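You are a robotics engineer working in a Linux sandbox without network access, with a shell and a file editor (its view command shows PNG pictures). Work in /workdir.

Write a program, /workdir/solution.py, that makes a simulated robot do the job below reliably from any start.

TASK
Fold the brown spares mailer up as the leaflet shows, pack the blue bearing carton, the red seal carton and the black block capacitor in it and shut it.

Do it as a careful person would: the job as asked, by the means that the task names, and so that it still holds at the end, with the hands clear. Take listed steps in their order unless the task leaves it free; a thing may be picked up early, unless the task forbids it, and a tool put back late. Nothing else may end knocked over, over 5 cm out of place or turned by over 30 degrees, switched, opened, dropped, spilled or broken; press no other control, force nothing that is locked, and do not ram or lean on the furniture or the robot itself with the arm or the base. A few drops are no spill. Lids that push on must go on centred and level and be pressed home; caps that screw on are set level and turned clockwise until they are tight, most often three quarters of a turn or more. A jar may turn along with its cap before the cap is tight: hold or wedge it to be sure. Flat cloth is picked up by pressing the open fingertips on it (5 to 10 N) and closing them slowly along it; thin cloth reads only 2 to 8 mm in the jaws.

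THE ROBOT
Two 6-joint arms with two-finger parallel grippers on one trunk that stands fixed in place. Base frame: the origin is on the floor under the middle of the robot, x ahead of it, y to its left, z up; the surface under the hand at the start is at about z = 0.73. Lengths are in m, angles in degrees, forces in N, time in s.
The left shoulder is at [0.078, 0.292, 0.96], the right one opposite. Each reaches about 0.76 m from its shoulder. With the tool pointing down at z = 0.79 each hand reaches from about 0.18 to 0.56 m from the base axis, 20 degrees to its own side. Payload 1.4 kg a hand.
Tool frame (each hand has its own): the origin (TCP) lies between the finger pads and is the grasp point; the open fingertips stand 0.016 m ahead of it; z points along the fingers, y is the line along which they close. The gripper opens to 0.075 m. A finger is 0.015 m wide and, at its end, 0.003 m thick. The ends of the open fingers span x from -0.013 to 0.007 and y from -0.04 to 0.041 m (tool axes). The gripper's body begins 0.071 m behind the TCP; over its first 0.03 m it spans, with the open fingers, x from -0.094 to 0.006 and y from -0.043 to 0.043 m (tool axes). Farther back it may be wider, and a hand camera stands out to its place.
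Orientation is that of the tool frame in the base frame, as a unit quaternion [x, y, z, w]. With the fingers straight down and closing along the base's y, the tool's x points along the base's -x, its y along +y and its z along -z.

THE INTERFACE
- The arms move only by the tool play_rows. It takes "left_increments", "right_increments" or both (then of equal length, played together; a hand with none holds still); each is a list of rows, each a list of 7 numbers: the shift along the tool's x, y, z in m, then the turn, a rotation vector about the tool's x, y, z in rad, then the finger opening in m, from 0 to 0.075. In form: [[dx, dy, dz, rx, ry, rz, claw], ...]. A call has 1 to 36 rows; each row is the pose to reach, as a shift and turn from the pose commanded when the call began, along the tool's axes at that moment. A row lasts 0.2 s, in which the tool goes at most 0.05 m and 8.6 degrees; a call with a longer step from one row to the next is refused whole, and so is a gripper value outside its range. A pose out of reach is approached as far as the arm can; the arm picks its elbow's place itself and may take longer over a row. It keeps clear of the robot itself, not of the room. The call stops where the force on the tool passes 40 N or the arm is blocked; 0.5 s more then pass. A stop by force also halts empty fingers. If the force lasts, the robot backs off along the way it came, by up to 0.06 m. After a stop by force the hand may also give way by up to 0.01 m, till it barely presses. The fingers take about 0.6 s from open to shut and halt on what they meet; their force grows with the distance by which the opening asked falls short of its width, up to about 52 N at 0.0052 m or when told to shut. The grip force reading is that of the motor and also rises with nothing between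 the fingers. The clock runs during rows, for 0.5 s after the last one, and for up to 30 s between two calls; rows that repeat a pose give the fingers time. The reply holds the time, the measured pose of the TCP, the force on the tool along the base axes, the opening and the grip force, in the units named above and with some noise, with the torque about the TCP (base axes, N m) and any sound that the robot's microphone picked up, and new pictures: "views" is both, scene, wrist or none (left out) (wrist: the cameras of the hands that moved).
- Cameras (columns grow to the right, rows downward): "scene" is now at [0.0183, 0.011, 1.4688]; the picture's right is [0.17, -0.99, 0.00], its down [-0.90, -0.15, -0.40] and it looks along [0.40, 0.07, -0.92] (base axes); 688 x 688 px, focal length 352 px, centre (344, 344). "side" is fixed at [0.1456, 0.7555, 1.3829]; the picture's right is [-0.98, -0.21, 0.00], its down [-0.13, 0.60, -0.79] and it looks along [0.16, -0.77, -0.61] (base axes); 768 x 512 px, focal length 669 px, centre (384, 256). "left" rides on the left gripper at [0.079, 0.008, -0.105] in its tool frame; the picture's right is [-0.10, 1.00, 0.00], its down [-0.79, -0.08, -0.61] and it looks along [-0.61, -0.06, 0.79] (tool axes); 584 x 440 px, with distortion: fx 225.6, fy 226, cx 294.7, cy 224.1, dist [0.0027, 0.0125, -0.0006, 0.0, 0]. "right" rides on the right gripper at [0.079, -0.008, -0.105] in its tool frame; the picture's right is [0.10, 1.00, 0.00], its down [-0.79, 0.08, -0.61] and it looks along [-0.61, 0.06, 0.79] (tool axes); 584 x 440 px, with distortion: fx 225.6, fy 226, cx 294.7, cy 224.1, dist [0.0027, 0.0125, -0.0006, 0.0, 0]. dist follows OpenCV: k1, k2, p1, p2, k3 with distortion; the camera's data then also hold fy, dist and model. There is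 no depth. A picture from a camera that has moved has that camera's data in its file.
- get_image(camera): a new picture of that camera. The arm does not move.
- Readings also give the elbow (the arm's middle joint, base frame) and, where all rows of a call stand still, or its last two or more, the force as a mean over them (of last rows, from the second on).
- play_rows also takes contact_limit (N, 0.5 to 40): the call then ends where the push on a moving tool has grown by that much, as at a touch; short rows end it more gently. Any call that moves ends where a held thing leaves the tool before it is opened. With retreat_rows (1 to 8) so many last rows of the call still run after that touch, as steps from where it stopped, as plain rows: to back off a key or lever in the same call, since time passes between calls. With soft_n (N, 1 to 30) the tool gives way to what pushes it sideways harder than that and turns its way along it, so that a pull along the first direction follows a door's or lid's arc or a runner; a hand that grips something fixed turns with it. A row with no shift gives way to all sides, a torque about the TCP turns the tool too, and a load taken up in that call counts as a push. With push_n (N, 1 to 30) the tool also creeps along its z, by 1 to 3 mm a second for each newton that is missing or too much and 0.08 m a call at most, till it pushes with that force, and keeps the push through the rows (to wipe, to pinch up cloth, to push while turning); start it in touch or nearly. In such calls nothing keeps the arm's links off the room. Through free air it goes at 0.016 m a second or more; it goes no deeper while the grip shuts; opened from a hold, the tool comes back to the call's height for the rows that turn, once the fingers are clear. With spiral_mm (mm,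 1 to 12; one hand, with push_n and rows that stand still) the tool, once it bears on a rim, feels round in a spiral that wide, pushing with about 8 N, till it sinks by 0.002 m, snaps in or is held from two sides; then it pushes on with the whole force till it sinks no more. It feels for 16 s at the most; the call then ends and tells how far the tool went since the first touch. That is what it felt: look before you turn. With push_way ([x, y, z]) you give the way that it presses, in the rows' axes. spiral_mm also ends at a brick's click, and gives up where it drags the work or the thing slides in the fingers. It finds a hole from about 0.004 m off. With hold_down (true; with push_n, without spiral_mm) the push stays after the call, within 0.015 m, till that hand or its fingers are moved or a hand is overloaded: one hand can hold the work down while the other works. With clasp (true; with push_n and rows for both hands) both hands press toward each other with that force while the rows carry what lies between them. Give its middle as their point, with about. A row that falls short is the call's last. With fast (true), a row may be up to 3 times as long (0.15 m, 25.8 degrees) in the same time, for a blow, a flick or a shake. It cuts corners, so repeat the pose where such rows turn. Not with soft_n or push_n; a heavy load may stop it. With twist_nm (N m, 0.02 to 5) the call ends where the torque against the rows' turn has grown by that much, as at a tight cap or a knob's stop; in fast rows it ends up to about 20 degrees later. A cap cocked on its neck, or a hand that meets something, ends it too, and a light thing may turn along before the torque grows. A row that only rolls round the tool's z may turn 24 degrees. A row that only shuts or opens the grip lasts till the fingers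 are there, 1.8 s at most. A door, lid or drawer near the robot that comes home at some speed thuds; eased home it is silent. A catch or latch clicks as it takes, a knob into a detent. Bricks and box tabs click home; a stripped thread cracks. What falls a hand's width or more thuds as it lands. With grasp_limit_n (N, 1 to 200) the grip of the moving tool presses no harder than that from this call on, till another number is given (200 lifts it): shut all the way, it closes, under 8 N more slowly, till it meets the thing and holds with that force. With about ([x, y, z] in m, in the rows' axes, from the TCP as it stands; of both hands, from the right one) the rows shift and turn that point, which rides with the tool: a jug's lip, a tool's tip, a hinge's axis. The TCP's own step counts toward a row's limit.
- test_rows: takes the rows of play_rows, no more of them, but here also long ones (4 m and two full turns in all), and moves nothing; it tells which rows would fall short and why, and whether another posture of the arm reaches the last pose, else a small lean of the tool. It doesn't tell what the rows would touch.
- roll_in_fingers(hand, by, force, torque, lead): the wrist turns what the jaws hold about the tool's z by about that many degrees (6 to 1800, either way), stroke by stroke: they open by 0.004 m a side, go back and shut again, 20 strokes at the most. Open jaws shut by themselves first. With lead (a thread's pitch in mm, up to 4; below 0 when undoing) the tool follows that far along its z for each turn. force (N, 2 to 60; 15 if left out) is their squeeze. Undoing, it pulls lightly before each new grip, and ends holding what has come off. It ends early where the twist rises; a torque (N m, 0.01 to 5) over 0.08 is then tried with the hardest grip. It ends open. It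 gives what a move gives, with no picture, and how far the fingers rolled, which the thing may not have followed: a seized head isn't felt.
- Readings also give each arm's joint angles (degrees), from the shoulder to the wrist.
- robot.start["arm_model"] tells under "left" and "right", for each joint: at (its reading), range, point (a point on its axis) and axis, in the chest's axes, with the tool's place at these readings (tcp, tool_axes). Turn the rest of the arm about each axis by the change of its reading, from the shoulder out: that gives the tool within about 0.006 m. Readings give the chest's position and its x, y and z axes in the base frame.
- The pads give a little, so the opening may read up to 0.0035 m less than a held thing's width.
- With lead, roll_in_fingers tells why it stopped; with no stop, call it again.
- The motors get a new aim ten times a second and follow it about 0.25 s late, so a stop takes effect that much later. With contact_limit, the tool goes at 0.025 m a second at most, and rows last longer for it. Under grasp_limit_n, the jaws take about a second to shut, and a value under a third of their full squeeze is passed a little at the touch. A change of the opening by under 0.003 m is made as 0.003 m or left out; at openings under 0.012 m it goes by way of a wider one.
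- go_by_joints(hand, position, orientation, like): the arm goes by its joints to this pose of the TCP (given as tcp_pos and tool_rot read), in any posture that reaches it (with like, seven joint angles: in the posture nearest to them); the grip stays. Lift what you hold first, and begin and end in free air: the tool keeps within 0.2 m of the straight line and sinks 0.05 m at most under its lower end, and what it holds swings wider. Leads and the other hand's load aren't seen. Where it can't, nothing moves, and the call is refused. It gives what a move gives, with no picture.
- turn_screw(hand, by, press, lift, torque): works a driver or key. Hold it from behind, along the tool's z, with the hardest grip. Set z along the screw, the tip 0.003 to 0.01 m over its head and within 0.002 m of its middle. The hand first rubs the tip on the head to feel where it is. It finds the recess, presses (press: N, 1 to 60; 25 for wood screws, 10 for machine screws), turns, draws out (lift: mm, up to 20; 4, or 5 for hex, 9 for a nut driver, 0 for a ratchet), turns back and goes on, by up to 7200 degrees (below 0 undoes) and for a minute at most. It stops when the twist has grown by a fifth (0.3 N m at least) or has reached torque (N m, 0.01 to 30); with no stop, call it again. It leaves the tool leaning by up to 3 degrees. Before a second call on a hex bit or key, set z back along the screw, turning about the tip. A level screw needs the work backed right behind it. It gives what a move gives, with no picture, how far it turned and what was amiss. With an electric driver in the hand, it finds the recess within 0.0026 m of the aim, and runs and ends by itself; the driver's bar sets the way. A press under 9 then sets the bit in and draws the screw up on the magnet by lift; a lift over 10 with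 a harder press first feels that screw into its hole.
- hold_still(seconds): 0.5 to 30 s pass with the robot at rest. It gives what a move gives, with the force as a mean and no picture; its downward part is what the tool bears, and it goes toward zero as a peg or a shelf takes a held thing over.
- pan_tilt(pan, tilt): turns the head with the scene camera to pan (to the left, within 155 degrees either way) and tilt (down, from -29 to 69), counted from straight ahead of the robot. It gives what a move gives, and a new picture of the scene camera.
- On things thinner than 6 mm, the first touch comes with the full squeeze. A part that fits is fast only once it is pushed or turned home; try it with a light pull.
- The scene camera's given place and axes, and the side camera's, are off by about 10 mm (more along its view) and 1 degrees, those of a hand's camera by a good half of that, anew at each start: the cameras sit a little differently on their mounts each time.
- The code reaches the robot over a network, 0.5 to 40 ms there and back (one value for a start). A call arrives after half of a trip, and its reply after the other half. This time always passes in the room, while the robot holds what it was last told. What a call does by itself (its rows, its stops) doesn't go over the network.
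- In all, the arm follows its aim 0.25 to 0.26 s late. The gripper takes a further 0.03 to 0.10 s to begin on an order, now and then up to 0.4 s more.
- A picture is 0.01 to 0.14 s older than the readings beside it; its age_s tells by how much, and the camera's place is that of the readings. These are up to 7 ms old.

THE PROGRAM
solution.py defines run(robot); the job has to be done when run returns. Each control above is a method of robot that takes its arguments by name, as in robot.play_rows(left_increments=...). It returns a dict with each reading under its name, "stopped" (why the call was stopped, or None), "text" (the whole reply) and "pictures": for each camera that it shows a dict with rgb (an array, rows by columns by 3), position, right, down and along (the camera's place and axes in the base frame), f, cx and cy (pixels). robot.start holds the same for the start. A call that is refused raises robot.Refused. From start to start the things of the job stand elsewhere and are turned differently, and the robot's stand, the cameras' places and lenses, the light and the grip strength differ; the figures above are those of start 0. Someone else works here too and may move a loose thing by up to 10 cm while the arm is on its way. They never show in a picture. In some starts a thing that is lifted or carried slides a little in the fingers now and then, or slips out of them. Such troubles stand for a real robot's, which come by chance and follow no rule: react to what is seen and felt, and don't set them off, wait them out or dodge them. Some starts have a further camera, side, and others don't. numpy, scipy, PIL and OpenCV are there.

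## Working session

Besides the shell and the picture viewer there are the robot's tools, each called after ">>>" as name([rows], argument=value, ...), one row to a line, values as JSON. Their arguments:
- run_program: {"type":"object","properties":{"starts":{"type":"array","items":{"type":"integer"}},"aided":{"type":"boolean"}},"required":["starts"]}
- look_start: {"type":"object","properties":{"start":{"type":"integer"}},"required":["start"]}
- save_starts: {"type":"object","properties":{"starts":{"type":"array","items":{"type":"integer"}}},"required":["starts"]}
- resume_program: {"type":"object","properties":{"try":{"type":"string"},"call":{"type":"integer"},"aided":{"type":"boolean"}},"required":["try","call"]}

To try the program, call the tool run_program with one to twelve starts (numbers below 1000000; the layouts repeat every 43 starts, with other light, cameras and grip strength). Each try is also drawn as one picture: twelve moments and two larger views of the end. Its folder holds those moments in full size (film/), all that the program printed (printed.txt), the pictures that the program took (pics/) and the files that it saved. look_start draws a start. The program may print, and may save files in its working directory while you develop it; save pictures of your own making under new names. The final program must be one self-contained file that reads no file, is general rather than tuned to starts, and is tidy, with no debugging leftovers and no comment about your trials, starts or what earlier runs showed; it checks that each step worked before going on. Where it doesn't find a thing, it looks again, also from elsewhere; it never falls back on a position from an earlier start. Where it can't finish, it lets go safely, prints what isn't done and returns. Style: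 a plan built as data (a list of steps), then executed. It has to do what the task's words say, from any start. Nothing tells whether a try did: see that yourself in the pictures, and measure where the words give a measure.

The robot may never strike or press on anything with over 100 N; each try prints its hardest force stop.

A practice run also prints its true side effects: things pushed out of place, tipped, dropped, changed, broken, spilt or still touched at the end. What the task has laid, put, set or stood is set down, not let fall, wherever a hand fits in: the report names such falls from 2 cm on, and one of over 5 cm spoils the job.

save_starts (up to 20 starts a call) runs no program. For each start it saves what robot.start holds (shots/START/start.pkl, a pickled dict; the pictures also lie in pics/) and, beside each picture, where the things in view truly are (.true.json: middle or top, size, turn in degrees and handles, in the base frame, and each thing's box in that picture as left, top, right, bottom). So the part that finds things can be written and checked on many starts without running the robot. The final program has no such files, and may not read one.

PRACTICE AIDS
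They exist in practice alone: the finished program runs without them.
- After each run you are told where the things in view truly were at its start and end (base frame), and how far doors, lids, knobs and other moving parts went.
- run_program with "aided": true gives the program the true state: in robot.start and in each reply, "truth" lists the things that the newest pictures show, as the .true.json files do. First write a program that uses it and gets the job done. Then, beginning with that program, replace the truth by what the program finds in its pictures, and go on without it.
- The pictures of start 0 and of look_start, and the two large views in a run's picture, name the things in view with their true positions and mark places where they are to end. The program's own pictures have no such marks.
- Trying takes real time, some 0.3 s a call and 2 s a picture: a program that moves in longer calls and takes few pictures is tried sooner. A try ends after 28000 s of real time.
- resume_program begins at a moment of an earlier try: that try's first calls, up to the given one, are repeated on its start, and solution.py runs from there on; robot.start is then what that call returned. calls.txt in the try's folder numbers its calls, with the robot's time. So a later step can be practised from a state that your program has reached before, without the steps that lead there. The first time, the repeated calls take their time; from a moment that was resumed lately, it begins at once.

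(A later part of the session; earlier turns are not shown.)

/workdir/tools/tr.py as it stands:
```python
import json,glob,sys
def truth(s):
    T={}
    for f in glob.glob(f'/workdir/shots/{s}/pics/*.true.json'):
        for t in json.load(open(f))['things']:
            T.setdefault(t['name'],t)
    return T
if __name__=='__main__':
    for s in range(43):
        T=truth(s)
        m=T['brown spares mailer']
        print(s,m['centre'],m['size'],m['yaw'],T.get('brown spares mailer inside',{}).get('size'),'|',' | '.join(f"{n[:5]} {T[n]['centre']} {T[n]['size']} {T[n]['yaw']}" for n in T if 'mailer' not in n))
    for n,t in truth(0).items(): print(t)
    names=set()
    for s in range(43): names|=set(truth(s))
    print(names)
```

View /tmp/a.png

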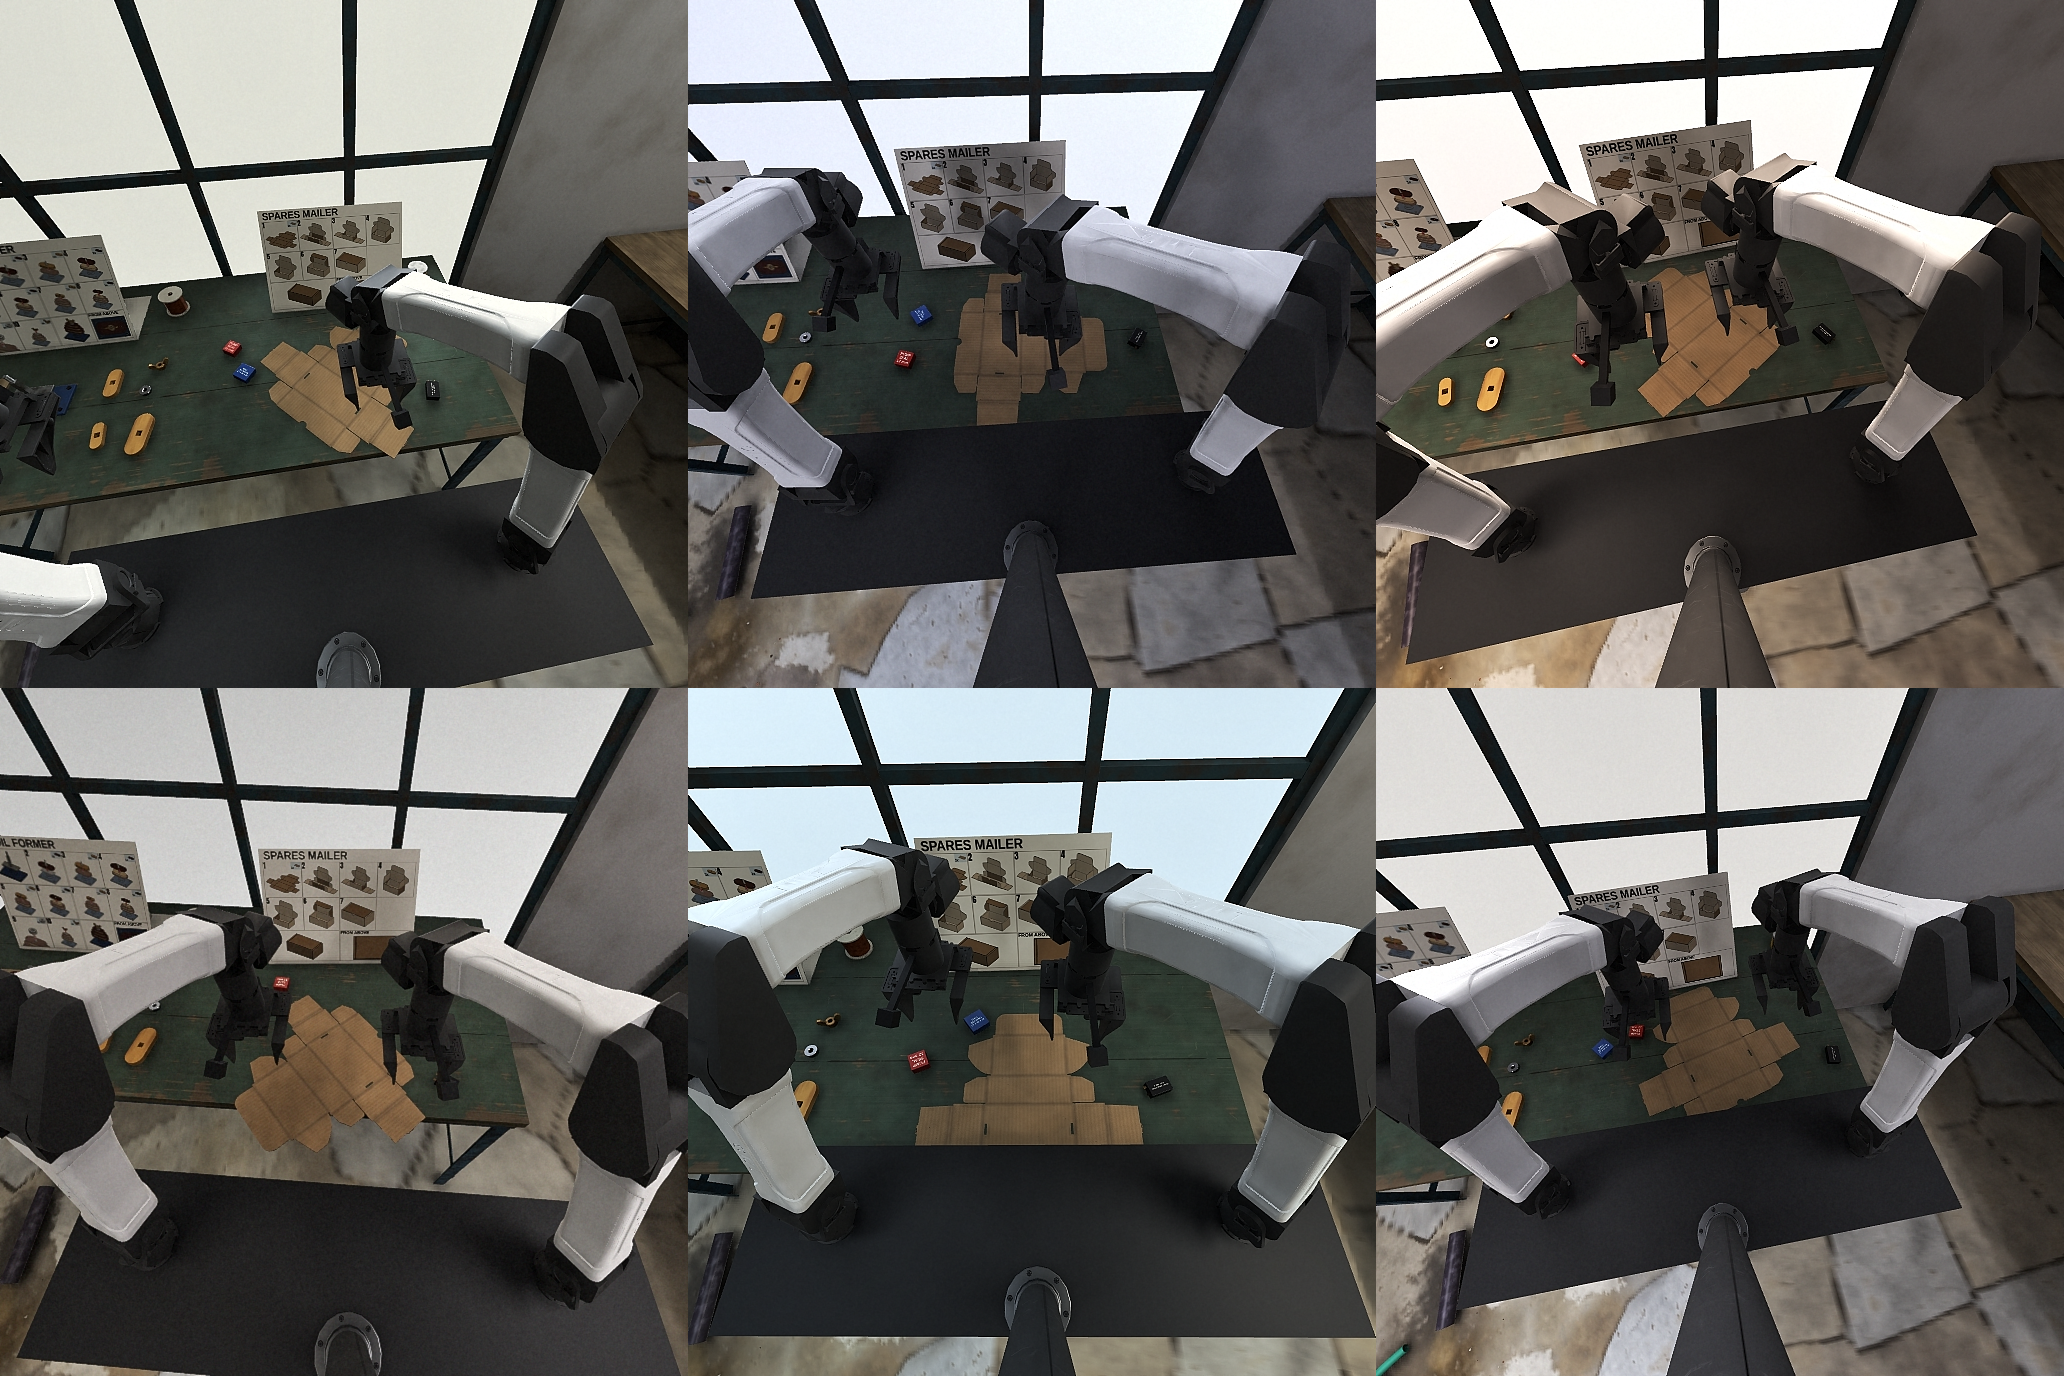

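View /tmp/b.png

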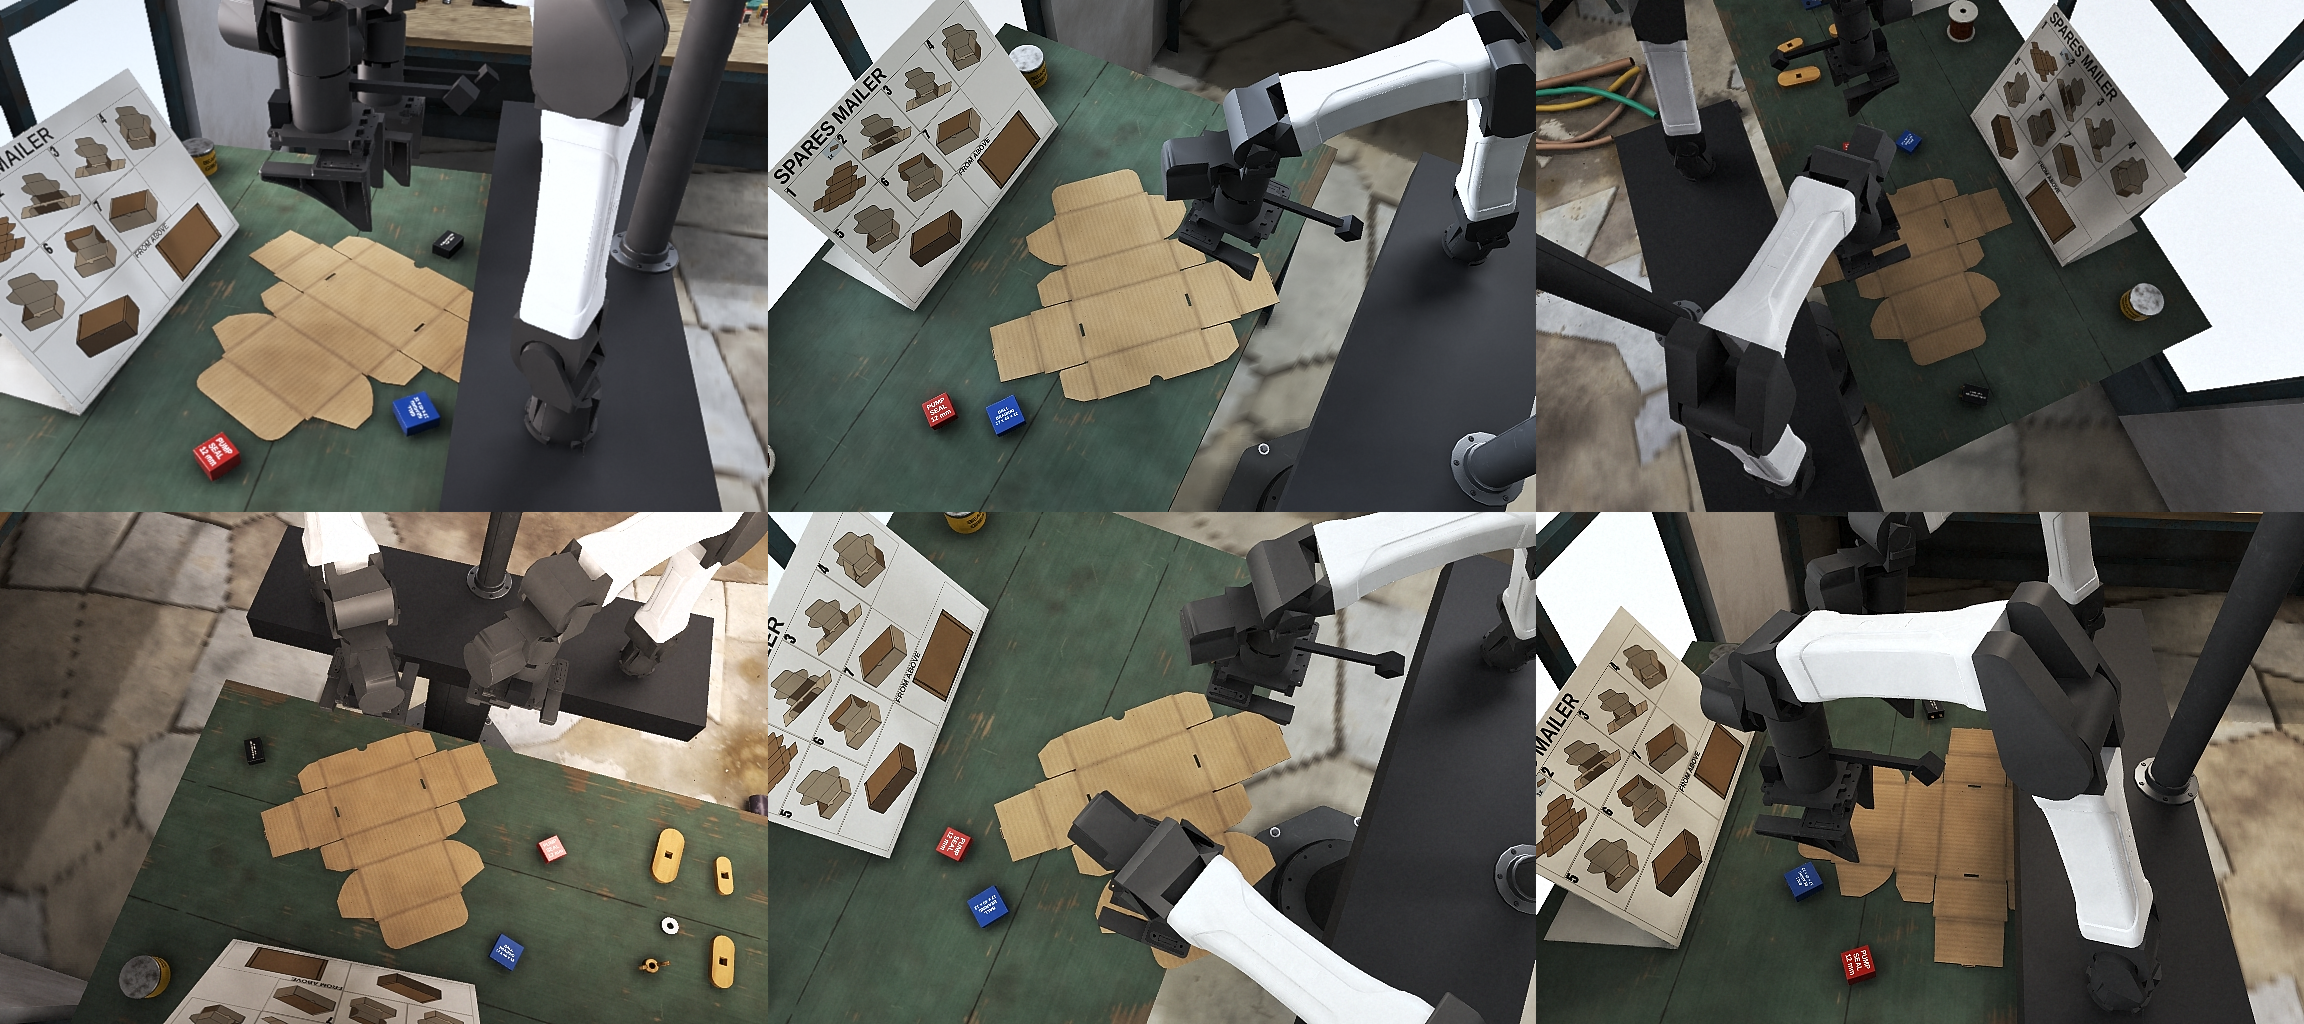

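```bash
cd /workdir; python3 -c "
import importlib.metadata as m
print(sorted((d.metadata['Name'],d.version) for d in m.distributions()))"; python3 - <<'E'
import sys; sys.path.insert(0,'tools')
from tr import truth
import numpy as np
# panel geometry in the mailer frame, averaged over starts
acc={}
for s in range(43):
    T=truth(s); m=T['brown spares mailer']
    c=np.array(m['centre']); 
    fw=T.get('brown spares mailer front wall'); bw=T.get('brown spares mailer back wall')
    y=np.radians(m['yaw']); R=np.array([[np.cos(y),np.sin(y),0],[-np.sin(y),np.cos(y),0],[0,0,1]])
    for n,t in T.items():
        if 'mailer' in n:
            for k in ('centre','pivot','top'):
                if k in t: acc.setdefault((n,k),[]).append(R@(np.array(t[k])-c))
            if 'axis' in t: acc.setdefault((n,'axis'),[]).append(R@np.array(t['axis'])/1000)
            if 'now' in t: acc.setdefault((n,'now'),[]).append(np.array([t['now'],*t['shut_open']])/1000)
            for i,h in enumerate(t.get('handles',[])): acc.setdefault((n,'h%d'%i),[]).append(R@(np.array(h)-c))
for k in sorted(acc): print(k,len(acc[k]),np.round(np.mean(acc[k],0)*1000,1),np.round(np.std(acc[k],0)*1000,1))
E
```

```text
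[('PyOpenGL', '3.1.10'), ('absl-py', '2.2.2'), ('etils', '1.12.0'), ('fsspec', '2024.12.0'), ('glfw', '2.10.0'), ('importlib_resources', '6.4.4'), ('mujoco', '3.10.0'), ('numpy', '2.3.5'), ('opencv-python-headless', '4.12.0.88'), ('pillow', '12.3.0'), ('scipy', '1.16.1'), ('typing_extensions', '4.15.0'), ('zipp', '3.21.0')]
('brown spares mailer', 'centre') 43 [0. 0. 0.] [0. 0. 0.]
('brown spares mailer back wall', 'axis') 40 [1. 0. 0.] [0. 0. 0.]
('brown spares mailer back wall', 'centre') 40 [ 0.1 83.2  0. ] [0.6 0.4 0. ]
('brown spares mailer back wall', 'now') 40 [ 0. 90.  0.] [0. 0. 0.]
('brown spares mailer back wall', 'pivot') 40 [ 0.1 51.5  0. ] [0.5 0.4 0. ]
('brown spares mailer front wall', 'axis') 36 [-1. -0.  0.] [0. 0. 0.]
('brown spares mailer front wall', 'centre') 36 [  0.  -82.8   0. ] [0.5 0.4 0. ]
('brown spares mailer front wall', 'now') 36 [ 0. 90.  0.] [0. 0. 0.]
('brown spares mailer front wall', 'pivot') 36 [  0.  -51.7   0. ] [0.4 0.4 0. ]
('brown spares mailer inside', 'top') 43 [0.  3.9 2. ] [0.4 0.4 0. ]
('brown spares mailer left back ear', 'axis') 19 [-0.  1.  0.] [0. 0. 0.]
('brown spares mailer left back ear', 'centre') 19 [-112.4   81.7    0. ] [0.6 0.7 0. ]
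('brown spares mailer left back ear', 'h0') 19 [-129.2   78.1    0. ] [0.6 0.8 0. ]
('brown spares mailer left back ear', 'now') 19 [ 0. 90.  0.] [0. 0. 0.]
('brown spares mailer left back ear', 'pivot') 19 [-89.8  83.9   0. ] [0.6 0.7 0. ]
('brown spares mailer left front ear', 'axis') 38 [-0.  1.  0.] [0. 0. 0.]
('brown spares mailer left front ear', 'centre') 38 [-112.5  -81.6    0. ] [0.6 0.8 0. ]
('brown spares mailer left front ear', 'h0') 38 [-129.3  -77.7    0. ] [0.5 0.9 0. ]
('brown spares mailer left front ear', 'now') 38 [ 0. 90.  0.] [0. 0. 0.]
('brown spares mailer left front ear', 'pivot') 38 [-90.  -83.7   0. ] [0.6 0.7 0. ]
('brown spares mailer left inner wall', 'axis') 27 [-0.  1.  0.] [0. 0. 0.]
('brown spares mailer left inner wall', 'centre') 27 [-193.7    0.3    0. ] [0.4 1.1 0. ]
('brown spares mailer left inner wall', 'h0') 27 [-217.2    0.3    0. ] [0.4 1.2 0. ]
('brown spares mailer left inner wall', 'now') 27 [ 0. 90.  0.] [0. 0. 0.]
('brown spares mailer left inner wall', 'pivot') 27 [-163.1    0.2    0. ] [0.4 1.  0. ]
('brown spares mailer left lid wing', 'axis') 12 [-0.  1.  0.] [0. 0. 0.]
('brown spares mailer left lid wing', 'centre') 12 [-105.1  164.4    0. ] [1.  0.6 0. ]
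('brown spares mailer left lid wing', 'h0') 12 [-128.   173.9    0. ] [1.  0.8 0. ]
('brown spares mailer left lid wing', 'now') 12 [ 0. 90.  0.] [0. 0. 0.]
('brown spares mailer left lid wing', 'pivot') 12 [-81.9 162.8   0. ] [0.9 0.6 0. ]
('brown spares mailer left outer wall', 'axis') 31 [-0.  1.  0.] [0. 0. 0.]
('brown spares mailer left outer wall', 'centre') 31 [-125.    0.    0.] [0.4 0.8 0. ]
('brown spares mailer left outer wall', 'now') 31 [ 0. 90.  0.] [0. 0. 0.]
('brown spares mailer left outer wall', 'pivot') 31 [-93.4   0.1   0. ] [0.4 0.7 0. ]
('brown spares mailer left wall top', 'axis') 29 [-0.  1.  0.] [0. 0. 0.]
('brown spares mailer left wall top', 'centre') 29 [-159.8    0.2    0. ] [0.4 1.  0. ]
('brown spares mailer left wall top', 'now') 29 [ 0. 90.  0.] [0. 0. 0.]
('brown spares mailer left wall top', 'pivot') 29 [-156.2    0.2    0. ] [0.3 0.9 0. ]
('brown spares mailer lid', 'axis') 16 [1. 0. 0.] [0. 0. 0.]
('brown spares mailer lid', 'centre') 16 [  0.3 164.4   0. ] [0.9 0.4 0. ]
('brown spares mailer lid', 'now') 16 [ 0. 90.  0.] [0. 0. 0.]
('brown spares mailer lid', 'pivot') 16 [  0.2 114.5   0. ] [0.7 0.5 0. ]
('brown spares mailer right back ear', 'axis') 35 [ 0. -1.  0.] [0. 0. 0.]
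('brown spares mailer right back ear', 'centre') 35 [112.6  81.4   0. ] [0.6 0.8 0. ]
('brown spares mailer right back ear', 'h0') 35 [129.4  77.6   0. ] [0.6 0.7 0. ]
('brown spares mailer right back ear', 'now') 35 [ 0. 90.  0.] [0. 0. 0.]
('brown spares mailer right back ear', 'pivot') 35 [90.  83.7  0. ] [0.6 0.6 0. ]
('brown spares mailer right front ear', 'axis') 38 [ 0. -1.  0.] [0. 0. 0.]
('brown spares mailer right front ear', 'centre') 38 [112.4 -81.8   0. ] [0.6 0.8 0. ]
('brown spares mailer right front ear', 'h0') 38 [129.4 -78.    0. ] [0.6 0.8 0. ]
('brown spares mailer right front ear', 'now') 38 [ 0. 90.  0.] [0. 0. 0.]
('brown spares mailer right front ear', 'pivot') 38 [ 89.9 -83.9   0. ] [0.6 0.6 0. ]
('brown spares mailer right inner wall', 'axis') 32 [ 0. -1.  0.] [0. 0. 0.]
('brown spares mailer right inner wall', 'centre') 32 [193.8  -0.2   0. ] [0.4 1.3 0. ]
('brown spares mailer right inner wall', 'h0') 32 [ 2.172e+02 -2.000e-01  0.000e+00] [0.4 1.3 0. ]
('brown spares mailer right inner wall', 'now') 32 [ 0. 90.  0.] [0. 0. 0.]
('brown spares mailer right inner wall', 'pivot') 32 [163.1  -0.2   0. ] [0.4 1.  0. ]
('brown spares mailer right lid wing', 'axis') 17 [-0. -1.  0.] [0. 0. 0.]
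('brown spares mailer right lid wing', 'centre') 17 [105.4 164.    0. ] [1.1 0.6 0. ]
('brown spares mailer right lid wing', 'h0') 17 [128.3 173.7   0. ] [1.1 0.8 0. ]
('brown spares mailer right lid wing', 'now') 17 [ 0. 90.  0.] [0. 0. 0.]
('brown spares mailer right lid wing', 'pivot') 17 [ 82.4 162.5   0. ] [1.  0.5 0. ]
('brown spares mailer right outer wall', 'axis') 40 [ 0. -1.  0.] [0. 0. 0.]
('brown spares mailer right outer wall', 'centre') 40 [ 1.25e+02 -1.00e-01  0.00e+00] [0.3 0.7 0. ]
('brown spares mailer right outer wall', 'now') 40 [ 0. 90.  0.] [0. 0. 0.]
('brown spares mailer right outer wall', 'pivot') 40 [93.3 -0.1  0. ] [0.4 0.6 0. ]
('brown spares mailer right wall top', 'axis') 38 [ 0. -1.  0.] [0. 0. 0.]
('brown spares mailer right wall top', 'centre') 38 [ 1.599e+02 -1.000e-01  0.000e+00] [0.4 1.  0. ]
('brown spares mailer right wall top', 'now') 38 [ 0. 90.  0.] [0. 0. 0.]
('brown spares mailer right wall top', 'pivot') 38 [ 1.563e+02 -1.000e-01  0.000e+00] [0.4 0.9 0. ]
('brown spares mailer tuck flap', 'axis') 6 [1. 0. 0.] [0. 0. 0.]
('brown spares mailer tuck flap', 'centre') 6 [  0.4 242.    0. ] [1.3 0.4 0. ]
('brown spares mailer tuck flap', 'h0') 6 [  0.7 262.1   0. ] [1.2 0.3 0. ]
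('brown spares mailer tuck flap', 'now') 6 [ 0. 90.  0.] [0. 0. 0.]
('brown spares mailer tuck flap', 'pivot') 6 [  0.5 213.9   0. ] [1.  0.3 0. ]
```

```bash
cd /workdir; python3 -c "
from PIL import Image
ims=[Image.open(f'shots/{s}/pics/000_side.png').resize((384,256)) for s in range(6,43)]
W=Image.new('RGB',(384*6,256*7))
for i,im in enumerate(ims): W.paste(im,((i%6)*384,(i//6)*256))
W.save('/tmp/b.png')
"
```

```text
(no output)
```

View /tmp/b.png

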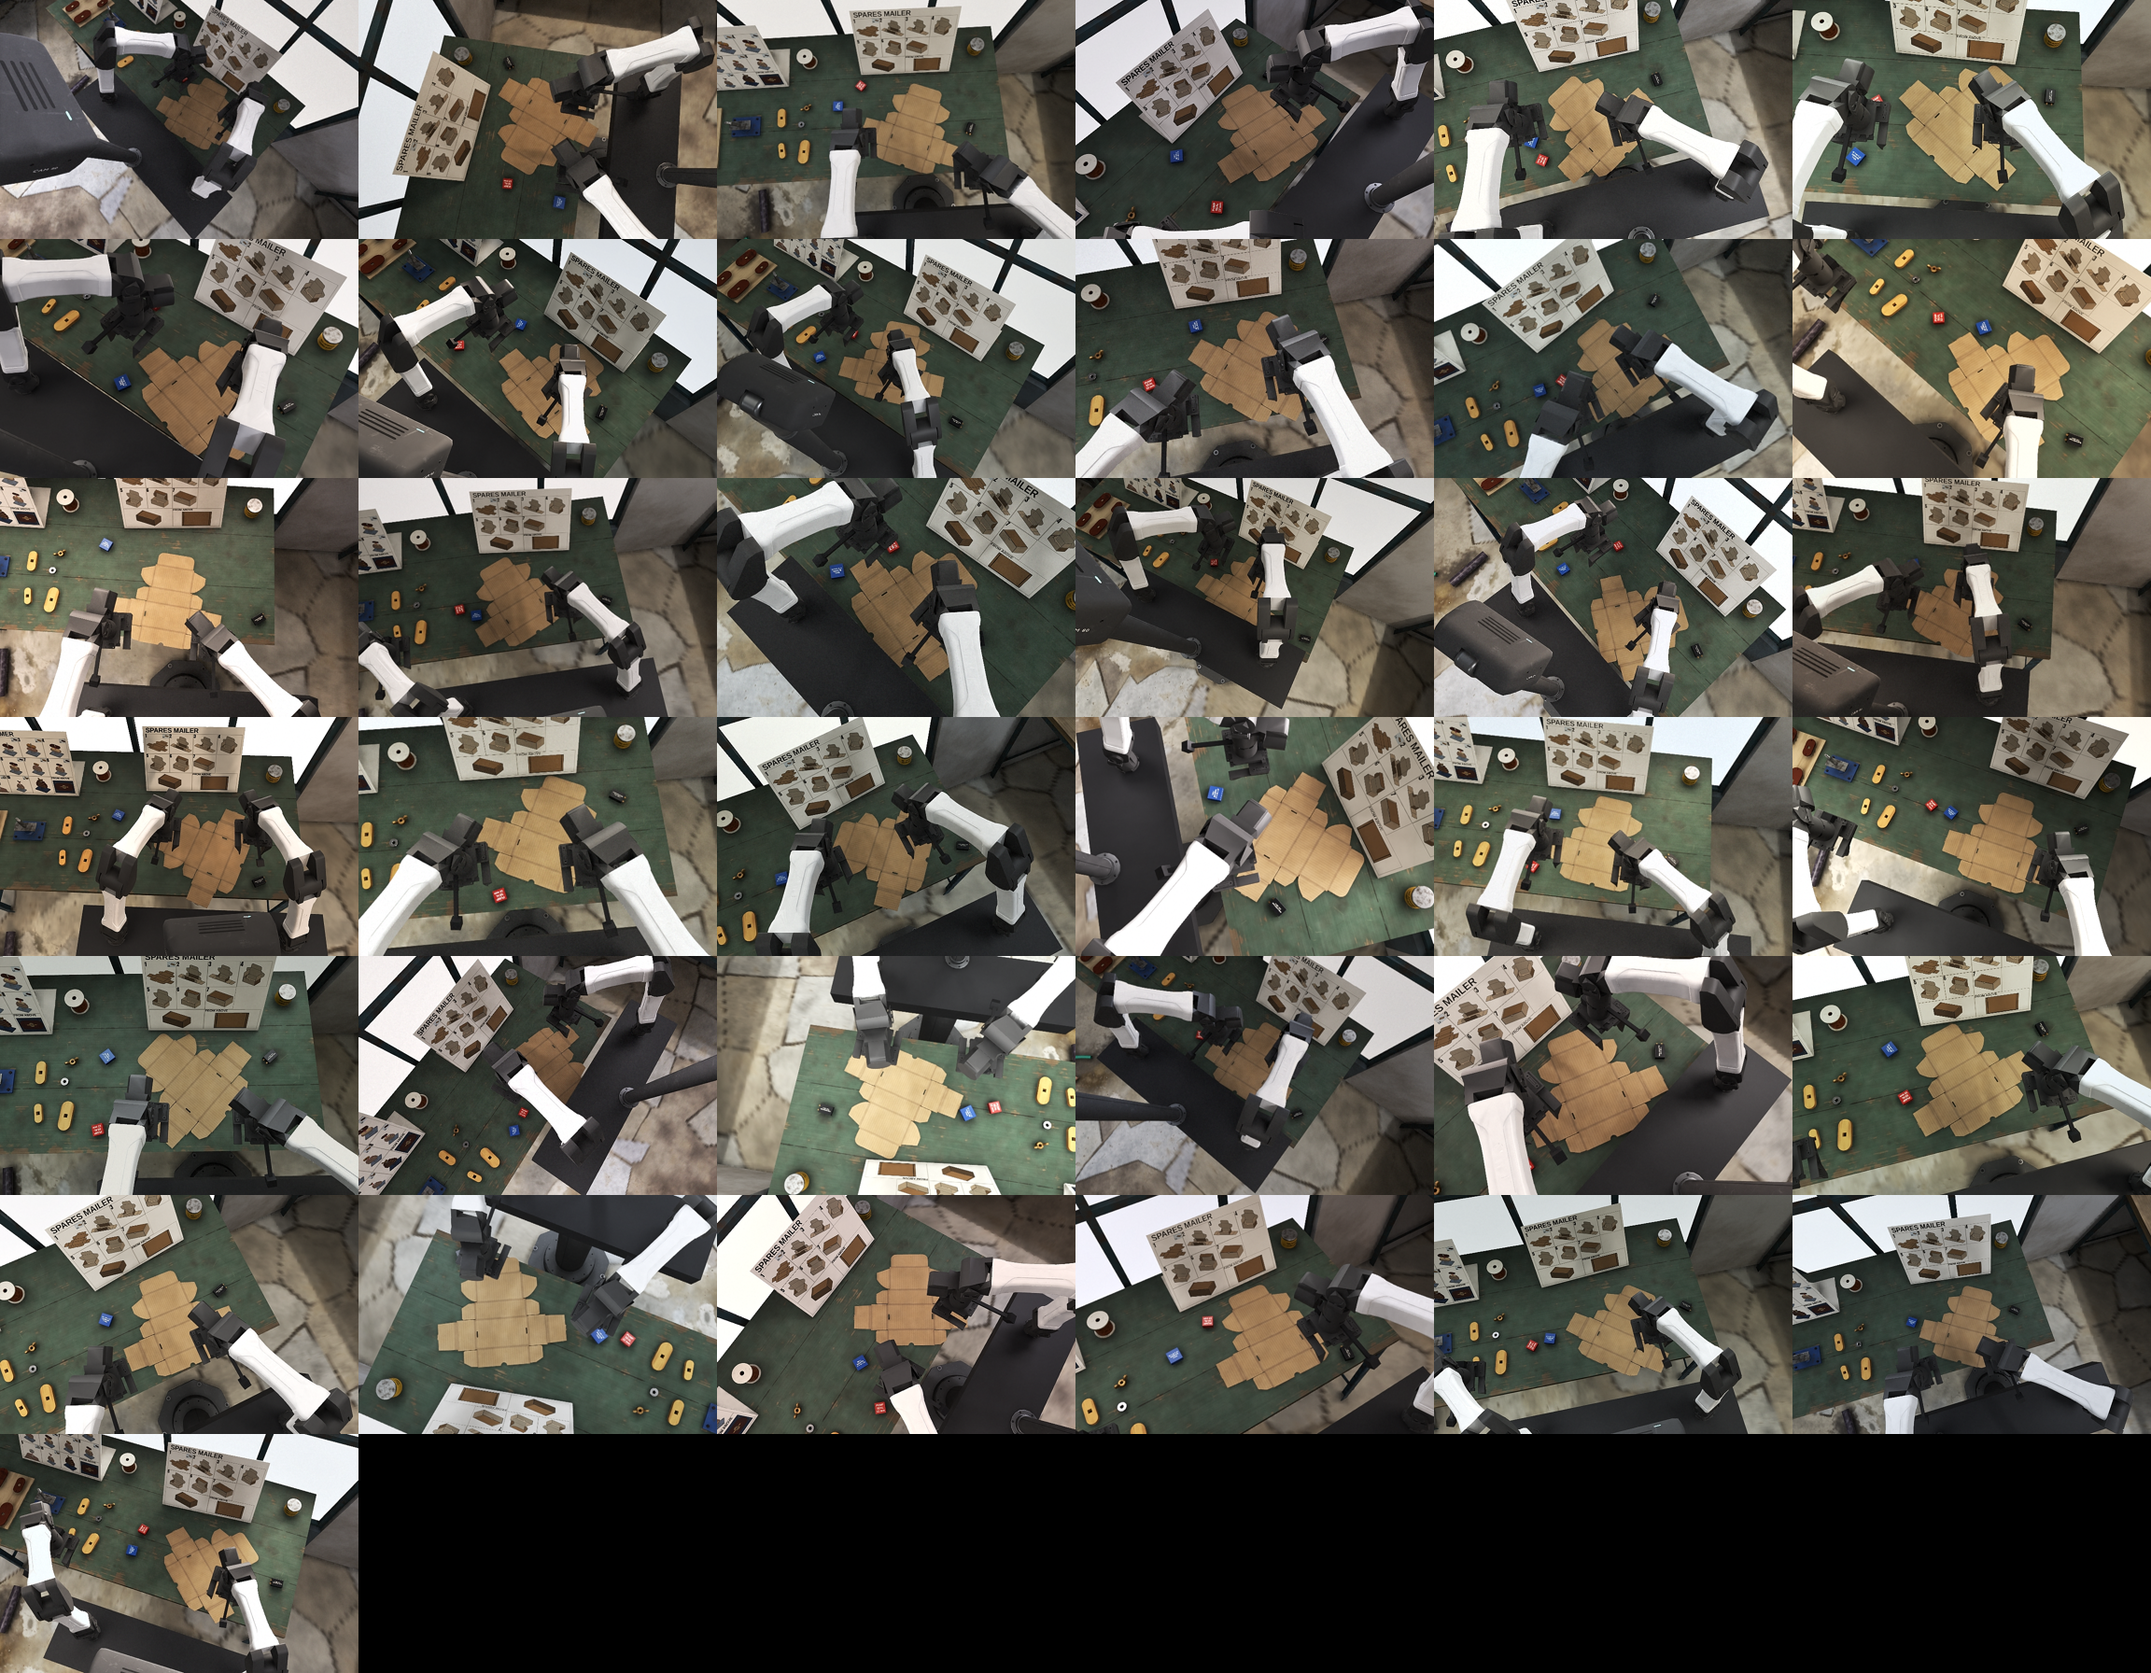

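```bash
cd /workdir; cat > solution.py <<'E'
import numpy as np, os, sys, time
from scipy.spatial.transform import Rotation as Rot

def rows_to(r, hand, p, R, claw=0.075, step=0.03, ang=6):
    p0=np.array(r[hand+'_tcp_pos']); R0=Rot.from_quat(r[hand+'_tool_rot'])
    d=R0.inv().apply(np.array(p)-p0); w=(R0.inv()*R).as_rotvec()
    n=int(max(2,np.ceil(np.linalg.norm(d)/step),np.ceil(np.degrees(np.linalg.norm(w))/ang)))
    return [[*(d*k/n),*(w*k/n),claw] for k in range(1,n+1)]

def run(robot):
    print(os.getcwd(), os.listdir('.'), [a for a in dir(robot) if not a.startswith('_')])
    r=robot.start
    D=Rot.from_quat([0,1,0,0])
    t=time.time()
    r=robot.play_rows(left_increments=rows_to(r,'left',[0.25,0.40,1.0],D))
    print(r['text']); print({k:v for k,v in r.items() if k not in('text','pictures')})
    r=robot.play_rows(right_increments=rows_to(r,'right',[0.25,-0.35,1.0],D),views='both')
    print(r['text'],time.time()-t)
    r=robot.pan_tilt(pan=0,tilt=55)
    print(r['text'],time.time()-t)
    for y in (0.0,-0.1):
        r=robot.play_rows(right_increments=rows_to(r,'right',[0.50,y,0.90],Rot.from_euler('y',-25,degrees=True)*D),views='both')
        print(r['text'],time.time()-t)
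E
python3 -c "
from PIL import Image
Image.open('shots/1/pics/000_side.png').crop((0,0,320,320)).resize((1280,1280),Image.LANCZOS).rotate(-40).save('/tmp/a.png')"
```

```text
(no output)
```

>>> run_program(starts=[5], aided=true)

```text
start 5: the program ran to its end; ended at 11 s after 5 calls; force stops 0; side effects: none; picture: runs/004_start5/film.png
truly, at the start (base frame, m): brown spares mailer middle [0.219, 0.015, 0.731], turned -90.0 degrees; blue bearing carton middle [0.466, 0.137, 0.738], turned -54.0 degrees; brown spares mailer inside top [0.223, 0.015, 0.733], turned -90.0 degrees; red seal carton middle [0.365, 0.256, 0.74], turned 113.0 degrees; black block capacitor middle [0.304, -0.255, 0.739], turned 109.0 degrees; brown spares mailer right back ear middle [0.301, -0.097, 0.731], turned to 0.0 degrees (shut 90.0, open 0.0); brown spares mailer left lid wing middle [0.384, 0.121, 0.731], turned to 0.0 degrees (shut 90.0, open 0.0); brown spares mailer right lid wing middle [0.384, -0.09, 0.731], turned to 0.0 degrees (shut 90.0, open 0.0); brown spares mailer left back ear middle [0.301, 0.128, 0.731], turned to 0.0 degrees (shut 90.0, open 0.0); brown spares mailer back wall middle [0.303, 0.015, 0.731], turned to -0.0 degrees (shut 90.0, open 0.0); brown spares mailer lid middle [0.384, 0.015, 0.731], turned to -0.0 degrees (shut 90.0, open 0.0); brown spares mailer right outer wall middle [0.22, -0.11, 0.731], turned to -0.0 degrees (shut 90.0, open 0.0); brown spares mailer right wall top middle [0.22, -0.145, 0.731], turned to -0.0 degrees (shut 90.0, open 0.0); brown spares mailer left wall top middle [0.219, 0.175, 0.731], turned to -0.0 degrees (shut 90.0, open 0.0); brown spares mailer left outer wall middle [0.219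, 0.14, 0.731], turned to -0.0 degrees (shut 90.0, open 0.0); brown spares mailer left inner wall middle [0.219, 0.209, 0.731], turned to -0.0 degrees (shut 90.0, open 0.0)
truly, at the end (base frame, m): brown spares mailer middle [0.219, 0.015, 0.731], turned -90.0 degrees; blue bearing carton middle [0.466, 0.137, 0.738], turned -54.0 degrees; brown spares mailer inside top [0.223, 0.015, 0.733], turned -90.0 degrees; red seal carton middle [0.365, 0.256, 0.74], turned 113.0 degrees; black block capacitor middle [0.304, -0.255, 0.739], turned 109.0 degrees; brown spares mailer right lid wing middle [0.384, -0.09, 0.731], turned to 0.0 degrees (shut 90.0, open 0.0); brown spares mailer tuck flap middle [0.462, 0.016, 0.731], turned to -0.0 degrees (shut 90.0, open 0.0); brown spares mailer lid middle [0.384, 0.015, 0.731], turned to -0.0 degrees (shut 90.0, open 0.0); brown spares mailer right back ear middle [0.301, -0.097, 0.731], turned to 0.0 degrees (shut 90.0, open 0.0); mailer leaflet middle [0.717, 0.044, 0.863], turned -89.0 degrees; large former block middle [0.27, 0.49, 0.736], turned -8.0 degrees; brown spares mailer back wall middle [0.303, 0.015, 0.731], turned to -0.0 degrees (shut 90.0, open 0.0); brown spares mailer left lid wing middle [0.384, 0.121, 0.731], turned to 0.0 degrees (shut 90.0, open 0.0); steel clamp collar middle [0.395, 0.505, 0.735], turned -90.0 degrees; brown spares mailer left inner wall middle [0.219, 0.209, 0.731], turned to -0.0 degrees (shut 90.0, open 0.0); brown spares mailer right outer wall middle [0.22, -0.11, 0.731], turned to -0.0 degrees (shut 90.0, open 0.0)
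truly, parts that move: brown spares mailer right back ear turns from 90 (shut) to 0 (open) degrees: 0 at the start, 0 to 0 on the way, 0 at the end; brown spares mailer left lid wing turns from 90 (shut) to 0 (open) degrees: 0 at the start, 0 to 0 on the way, 0 at the end; brown spares mailer right lid wing turns from 90 (shut) to 0 (open) degrees: 0 at the start, 0 to 0 on the way, 0 at the end; brown spares mailer left back ear turns from 90 (shut) to 0 (open) degrees: 0 at the start, 0 to 0 on the way, 0 at the end; brown spares mailer back wall turns from 90 (shut) to 0 (open) degrees: -0 at the start, -0 to -0 on the way, -0 at the end; brown spares mailer lid turns from 90 (shut) to 0 (open) degrees: -0 at the start, -0 to -0 on the way, -0 at the end; brown spares mailer right outer wall turns from 90 (shut) to 0 (open) degrees: -0 at the start, -0 to -0 on the way, -0 at the end; brown spares mailer right wall top turns from 90 (shut) to 0 (open) degrees: -0 at the start, -0 to -0 on the way, -0 at the end
-110.0]
chest position: [0.0001, -0.0, 0.9599]
chest axes: [[1.0, 0.0, 0.0], [0.0, 1.0, 0.0], [0.0, 0.0, 1.0]]
head pan, tilt: [-0.2, 61.8] 3.845263719558716
t: 6.1
left_tcp_pos: [0.2503, 0.3995, 1.0006]
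left_tool_rot: [0.001, 1.0, 0.003, 0.001]
left_force: [-0.1, 0.1, -0.8]
left_torque: [0.0, 0.0, -0.04]
left_opening: 0.0751
left_finger_force: 0.0
left_joint angles: [-22.9, -3.9, 0.0, 103.7, 80.0, 90.2, -23.0]
left_elbow: [0.0619, 0.301, 1.2229]
right_tcp_pos: [0.2501, -0.3504, 0.9979]
right_tool_rot: [0.003, 1.0, -0.003, -0.002]
right_force: [-0.3, 0.0, -0.8]
right_torque: [-0.02, 0.0, -0.04]
right_opening: 0.0751
right_finger_force: 0.0
right_joint angles: [-11.9, -6.9, 0.0, 107.0, 80.0, 90.4, -11.6]
right_elbow: [0.0489, -0.2979, 1.222]
chest position: [0.0001, -0.0, 0.9599]
chest axes: [[1.0, 0.0, 0.0], [0.0, 1.0, 0.0], [0.0, 0.0, 1.0]]
head pan, tilt: [0.0, 55.0] 5.101721286773682
t: 9.8
left_tcp_pos: [0.2502, 0.3996, 1.0006]
left_tool_rot: [0.001, 1.0, 0.003, 0.001]
left_force: [0.5, -0.5, 0.0]
left_torque: [0.02, -0.02, 0.0]
left_opening: 0.0751
left_finger_force: 0.0
left_joint angles: [-22.9, -3.9, 0.0, 103.7, 80.0, 90.2, -23.0]
left_elbow: [0.0619, 0.301, 1.2229]
right_tcp_pos: [0.4972, 0.0008, 0.9054]
right_tool_rot: [-0.005, 0.976, 0.003, 0.217]
right_force: [2.2, 1.8, 0.4]
right_torque: [0.03, 0.0, 0.03]
right_opening: 0.0751
right_finger_force: 0.0
right_joint angles: [36.4, 51.8, 0.0, 47.2, 60.1, 104.2, 33.2]
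right_elbow: [0.2429, -0.1649, 1.123]
right joints allow a turn about the tool's z of: [80.0, -150.0]
chest position: [0.0001, -0.0, 0.9599]
chest axes: [[1.0, 0.0, 0.0], [0.0, 1.0, 0.0], [0.0, 0.0, 1.0]]
head pan, tilt: [0.0, 55.0] 8.270801782608032
t: 11.1
left_tcp_pos: [0.2504, 0.3997, 1.0005]
left_tool_rot: [0.001, 1.0, 0.003, 0.001]
left_force: [-0.8, 0.3, -1.1]
left_torque: [0.01, 0.0, 0.0]
left_opening: 0.0751
left_finger_force: 0.0
left_joint angles: [-22.9, -3.9, 0.0, 103.6, 80.0, 90.2, -23.0]
left_elbow: [0.0619, 0.301, 1.2229]
right_tcp_pos: [0.5014, -0.0992, 0.8994]
right_tool_rot: [0.003, 0.976, 0.001, 0.219]
right_force: [1.8, 1.6, 0.3]
right_torque: [0.0, 0.03, 0.0]
right_opening: 0.0751
right_finger_force: 0.1
right_joint angles: [26.1, 36.7, 0.0, 75.0, 45.3, 100.8, 24.2]
right_elbow: [0.2199, -0.2219, 1.172]
right joints allow a turn about the tool's z of: [90.0, -140.0]
chest position: [0.0001, -0.0, 0.9599]
chest axes: [[1.0, 0.0, 0.0], [0.0, 1.0, 0.0], [0.0, 0.0, 1.0]]
head pan, tilt: [0.0, 55.0] 10.021911144256592
```

```bash
cd /workdir; ls -R runs/004_start5; head -30 runs/004_start5/printed.txt; cat runs/004_start5/calls.txt | cut -c1-300
```

```text
runs/004_start5:
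calls.txt
film
film.png
pics
printed.txt
solution.py

runs/004_start5/film:
00_0s.png
01_0s.png
02_5s.png
03_5s.png
04_6s.png
05_6s.png
06_10s.png
07_10s.png
08_11s.png
09_11s.png
10_11s.png
11_11s.png

runs/004_start5/pics:
000_left.json
000_left.png
000_right.json
000_right.png
000_scene.json
000_scene.png
000_side.json
000_side.png
002_right.json
002_right.png
002_scene.json
002_scene.png
003_scene.json
003_scene.png
004_right.json
004_right.png
004_scene.json
004_scene.png
005_right.json
005_right.png
005_scene.json
005_scene.png
/workdir/runs/004_start5 ['.link', 'solution.py', 'printed.txt', 'pics'] ['Refused', 'start']
t: 2.5
left_tcp_pos: [0.25, 0.4, 1.0006]
left_tool_rot: [0.001, 1.0, 0.002, 0.001]
left_force: [1.0, 0.4, 0.1]
left_torque: [0.01, -0.02, 0.0]
left_opening: 0.0751
left_finger_force: 0.0
left_joint angles: [-23.0, -3.9, 0.0, 103.7, 80.1, 90.2, -23.1]
left_elbow: [0.0619, 0.301, 1.2229]
right_tcp_pos: [0.324, -0.0762, 0.9432]
right_tool_rot: [-0.001, 1.0, 0.0, -0.004]
right_force: [0.1, 0.6, 1.1]
right_torque: [0.01, -0.03, 0.01]
right_opening: 0.0751
right_finger_force: 0.0
right_joint angles: [35.9, 24.7, 0.0, 82.9, 72.7, 89.8, 35.8]
right_elbow: [0.165, -0.2238, 1.1999]
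left joints allow a turn about the tool's z of: [100.0, -150.0]
chest position: [0.0001, -0.0, 0.9599]
chest axes: [[1.0, 0.0, 0.0], [0.0, 1.0, 0.0], [0.0, 0.0, 1.0]]
head pan, tilt: [-0.2, 61.8]
{'stopped': None, 't': 2.5, 'left_tcp_pos': [0.25, 0.4, 1.0006], 'left_tool_rot': [0.001, 1.0, 0.002, 0.001], 'left_force': [1.0, 0.4, 0.1], 'left_torque': [0.01, -0.02, 0.0], 'left_opening': 0.0751, 'left_finger_force': 0.0, 'left_joint angles': [-23.0, -3.9, 0.0, 103.7, 80.1, 90.2, -23.1], 'left_elbow': [0.0619, 0.301, 1.2229], 'right_tcp_pos': [0.324, -0.0762, 0.9432], 'right_tool_rot': [-0.001, 1.0, 0.0, -0.004], 'right_force': [0.1, 0.6, 1.1], 'right_torque': [0.01, -0.03, 0.01], 'right_opening': 0.0751, 'right_finger_force': 0.0, 'right_joint angles': [35.9, 24.7, 0.0, 82.9, 72.7, 89.8, 35.8], 'right_elbow': [0.165, -0.2238, 1.1999], "left joints allow a turn about the tool's z of": [100.0, -150.0], 'chest position': [0.0001, -0.0, 0.9599], 'chest axes': [[1.0, 0.0, 0.0], [0.0, 1.0, 0.0], [0.0, 0.0, 1.0]], 'head pan, tilt': [-0.2, 61.8], 'truth': [{'name': 'brown spares mailer', 'centre': [0.219, 0.015, 0.731], 'size': [0.186, 0.103, 0.003], 'yaw': -90.0, 'tilt': 0, 'foot_top_z': [0.73, 0.733]}, {'name': 'blue bearing carton', 'centre': [0.466, 0.137, 0.738], 'size': [0.044, 0.044, 0.017], 'yaw': -54.0, 'tilt': 0, 'foot_top_z': [0.73, 0.747]}, {'name': 'brown spares mailer inside', 'top': [0.223, 0.015, 0.733], 'size': [0.142, 0.076], 'yaw': -90.0}, {'name': 'red seal carton', 'centre': [0.365, 0.256, 0.74], 'size': [0.038, 0.038, 0.02], 'yaw': 113.0, 'tilt': 0, 'foot_top_z': [0.73, 0.75]}, {'name': 'black block capacitor', 'centre': [0.304, -0.255, 0.739], 'size': [0.048, 0.032, 0.019], 'yaw': 109.0, 'tilt': 0, 'foot_top_z': [0.73, 0.749]}, {'name': 'brown spares mailer right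 back ear', 'centre': [0.301, -0.097, 0.731], 'handles': [[0.297, -0.114, 0.731]], 'moves': 'turns', 'axis': [-1.0, 0.0, 0.0], 'pivot': [0.303, -0.074, 0.731], 'now': 0.0, 'shut_open': [90.0, 0.0]}, {'name': 'brown spares mailer right lid wing', 'centre': [0.384, -0.09, 0.731], 'handles': [[0.394, -0.112, 0.731]], 'moves': 'turns', 'axis': [-1.0, 0.0, 0.0], 'pivot': [0.382, -0.067, 0.731], 'now': 0.0, 'shut_open': [90.0, 0.0]}, {'name': 'brown spares mailer back wall', 'centre': [0.303, 0.015, 0.731], 'moves': 'turns', 'axis': [0.0, -1.0, 0.0], 'pivot': [0.271, 0.015, 0.731], 'now': -0.0, 'shut_open': [90.0, 0.0]}, {'name': 'brown spares mailer lid', 'centre': [0.384, 0.015, 0.731], 'moves': 'turns', 'axis': [0.0, -1.0, 0.0], 'pivot': [0.334, 0.015, 0.731], 'now': -0.0, 'shut_open': [90.0, 0.0]}, {'name': 'brown spares mailer right outer wall', 'centre': [0.22, -0.11, 0.731], 'moves': 'turns', 'axis': [-1.0, 0.0, 0.0], 'pivot': [0.22, -0.078, 0.731], 'now': -0.0, 'shut_open': [90.0, 0.0]}, {'name': 'brown spares mailer right wall top', 'centre': [0.22, -0.145, 0.731], 'moves': 'turns', 'axis': [-1.0, 0.0, 0.0], 'pivot': [0.22, -0.141, 0.731], 'now': -0.0, 'shut_open': [90.0, 0.0]}, {'name': 'brown spares mailer right inner wall', 'centre': [0.22, -0.178, 0.731], 'handles': [[0.22, -0.202, 0.731]], 'moves': 'turns', 'axis': [-1.0, 0.0, 0.0], 'pivot': [0.22, -0.148, 0.731], 'now': -0.0, 'shut_open': [90.0, 0.0]}, {'name': 'brown spares mailer tuck flap', 'centre': [0.462, 0.016, 0.731], 'handles': [[0.482, 0.016, 0.731]], 'moves': 'turns', 'axis': [0.0, -1.0, 0.0], 'pivot': [0.434, 0.016, 0.731], 'now': -0.0, 'shut_open': [90.0, 0.0]}, {'name': 'large former block', 'centre': [0.27, 0.49, 0.736], 'size': [0.104, 0.044, 0.013], 'yaw': -8.0, 'tilt': 0, 'foot_top_z': [0.73, 0.743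]}, {'name': 'brown spares mailer right front ear', 'centre': [0.138, -0.097, 0.731], 'handles': [[0.142, -0.114, 0.731]], 'moves': 'turns', 'axis': [-1.0, 0.0, 0.0], 'pivot': [0.136, -0.075, 0.731], 'now': -0.0, 'shut_open': [90.0, 0.0]}, {'name': 'brown spares mailer left back ear', 'centre': [0.301, 0.128, 0.731], 'handles': [[0.297, 0.145, 0.731]], 'moves': 'turns', 'axis': [1.0, 0.0, 0.0], 'pivot': [0.303, 0.105, 0.731], 'now': 0.0, 'shut_open': [90.0, 0.0]}]}
t: 5.0
left_tcp_pos: [0.2503, 0.3995, 1.0006]
left_tool_rot: [0.001, 1.0, 0.003, 0.001]
left_force: [0.0, 0.6, 0.0]
left_torque: [-0.01, 0.02, -0.01]
left_opening: 0.0751
left_finger_force: 0.1
1 2.5 s play_rows
2 5.0 s play_rows
3 6.1 s pan_tilt
4 9.8 s play_rows
5 11.1 s play_rows
```

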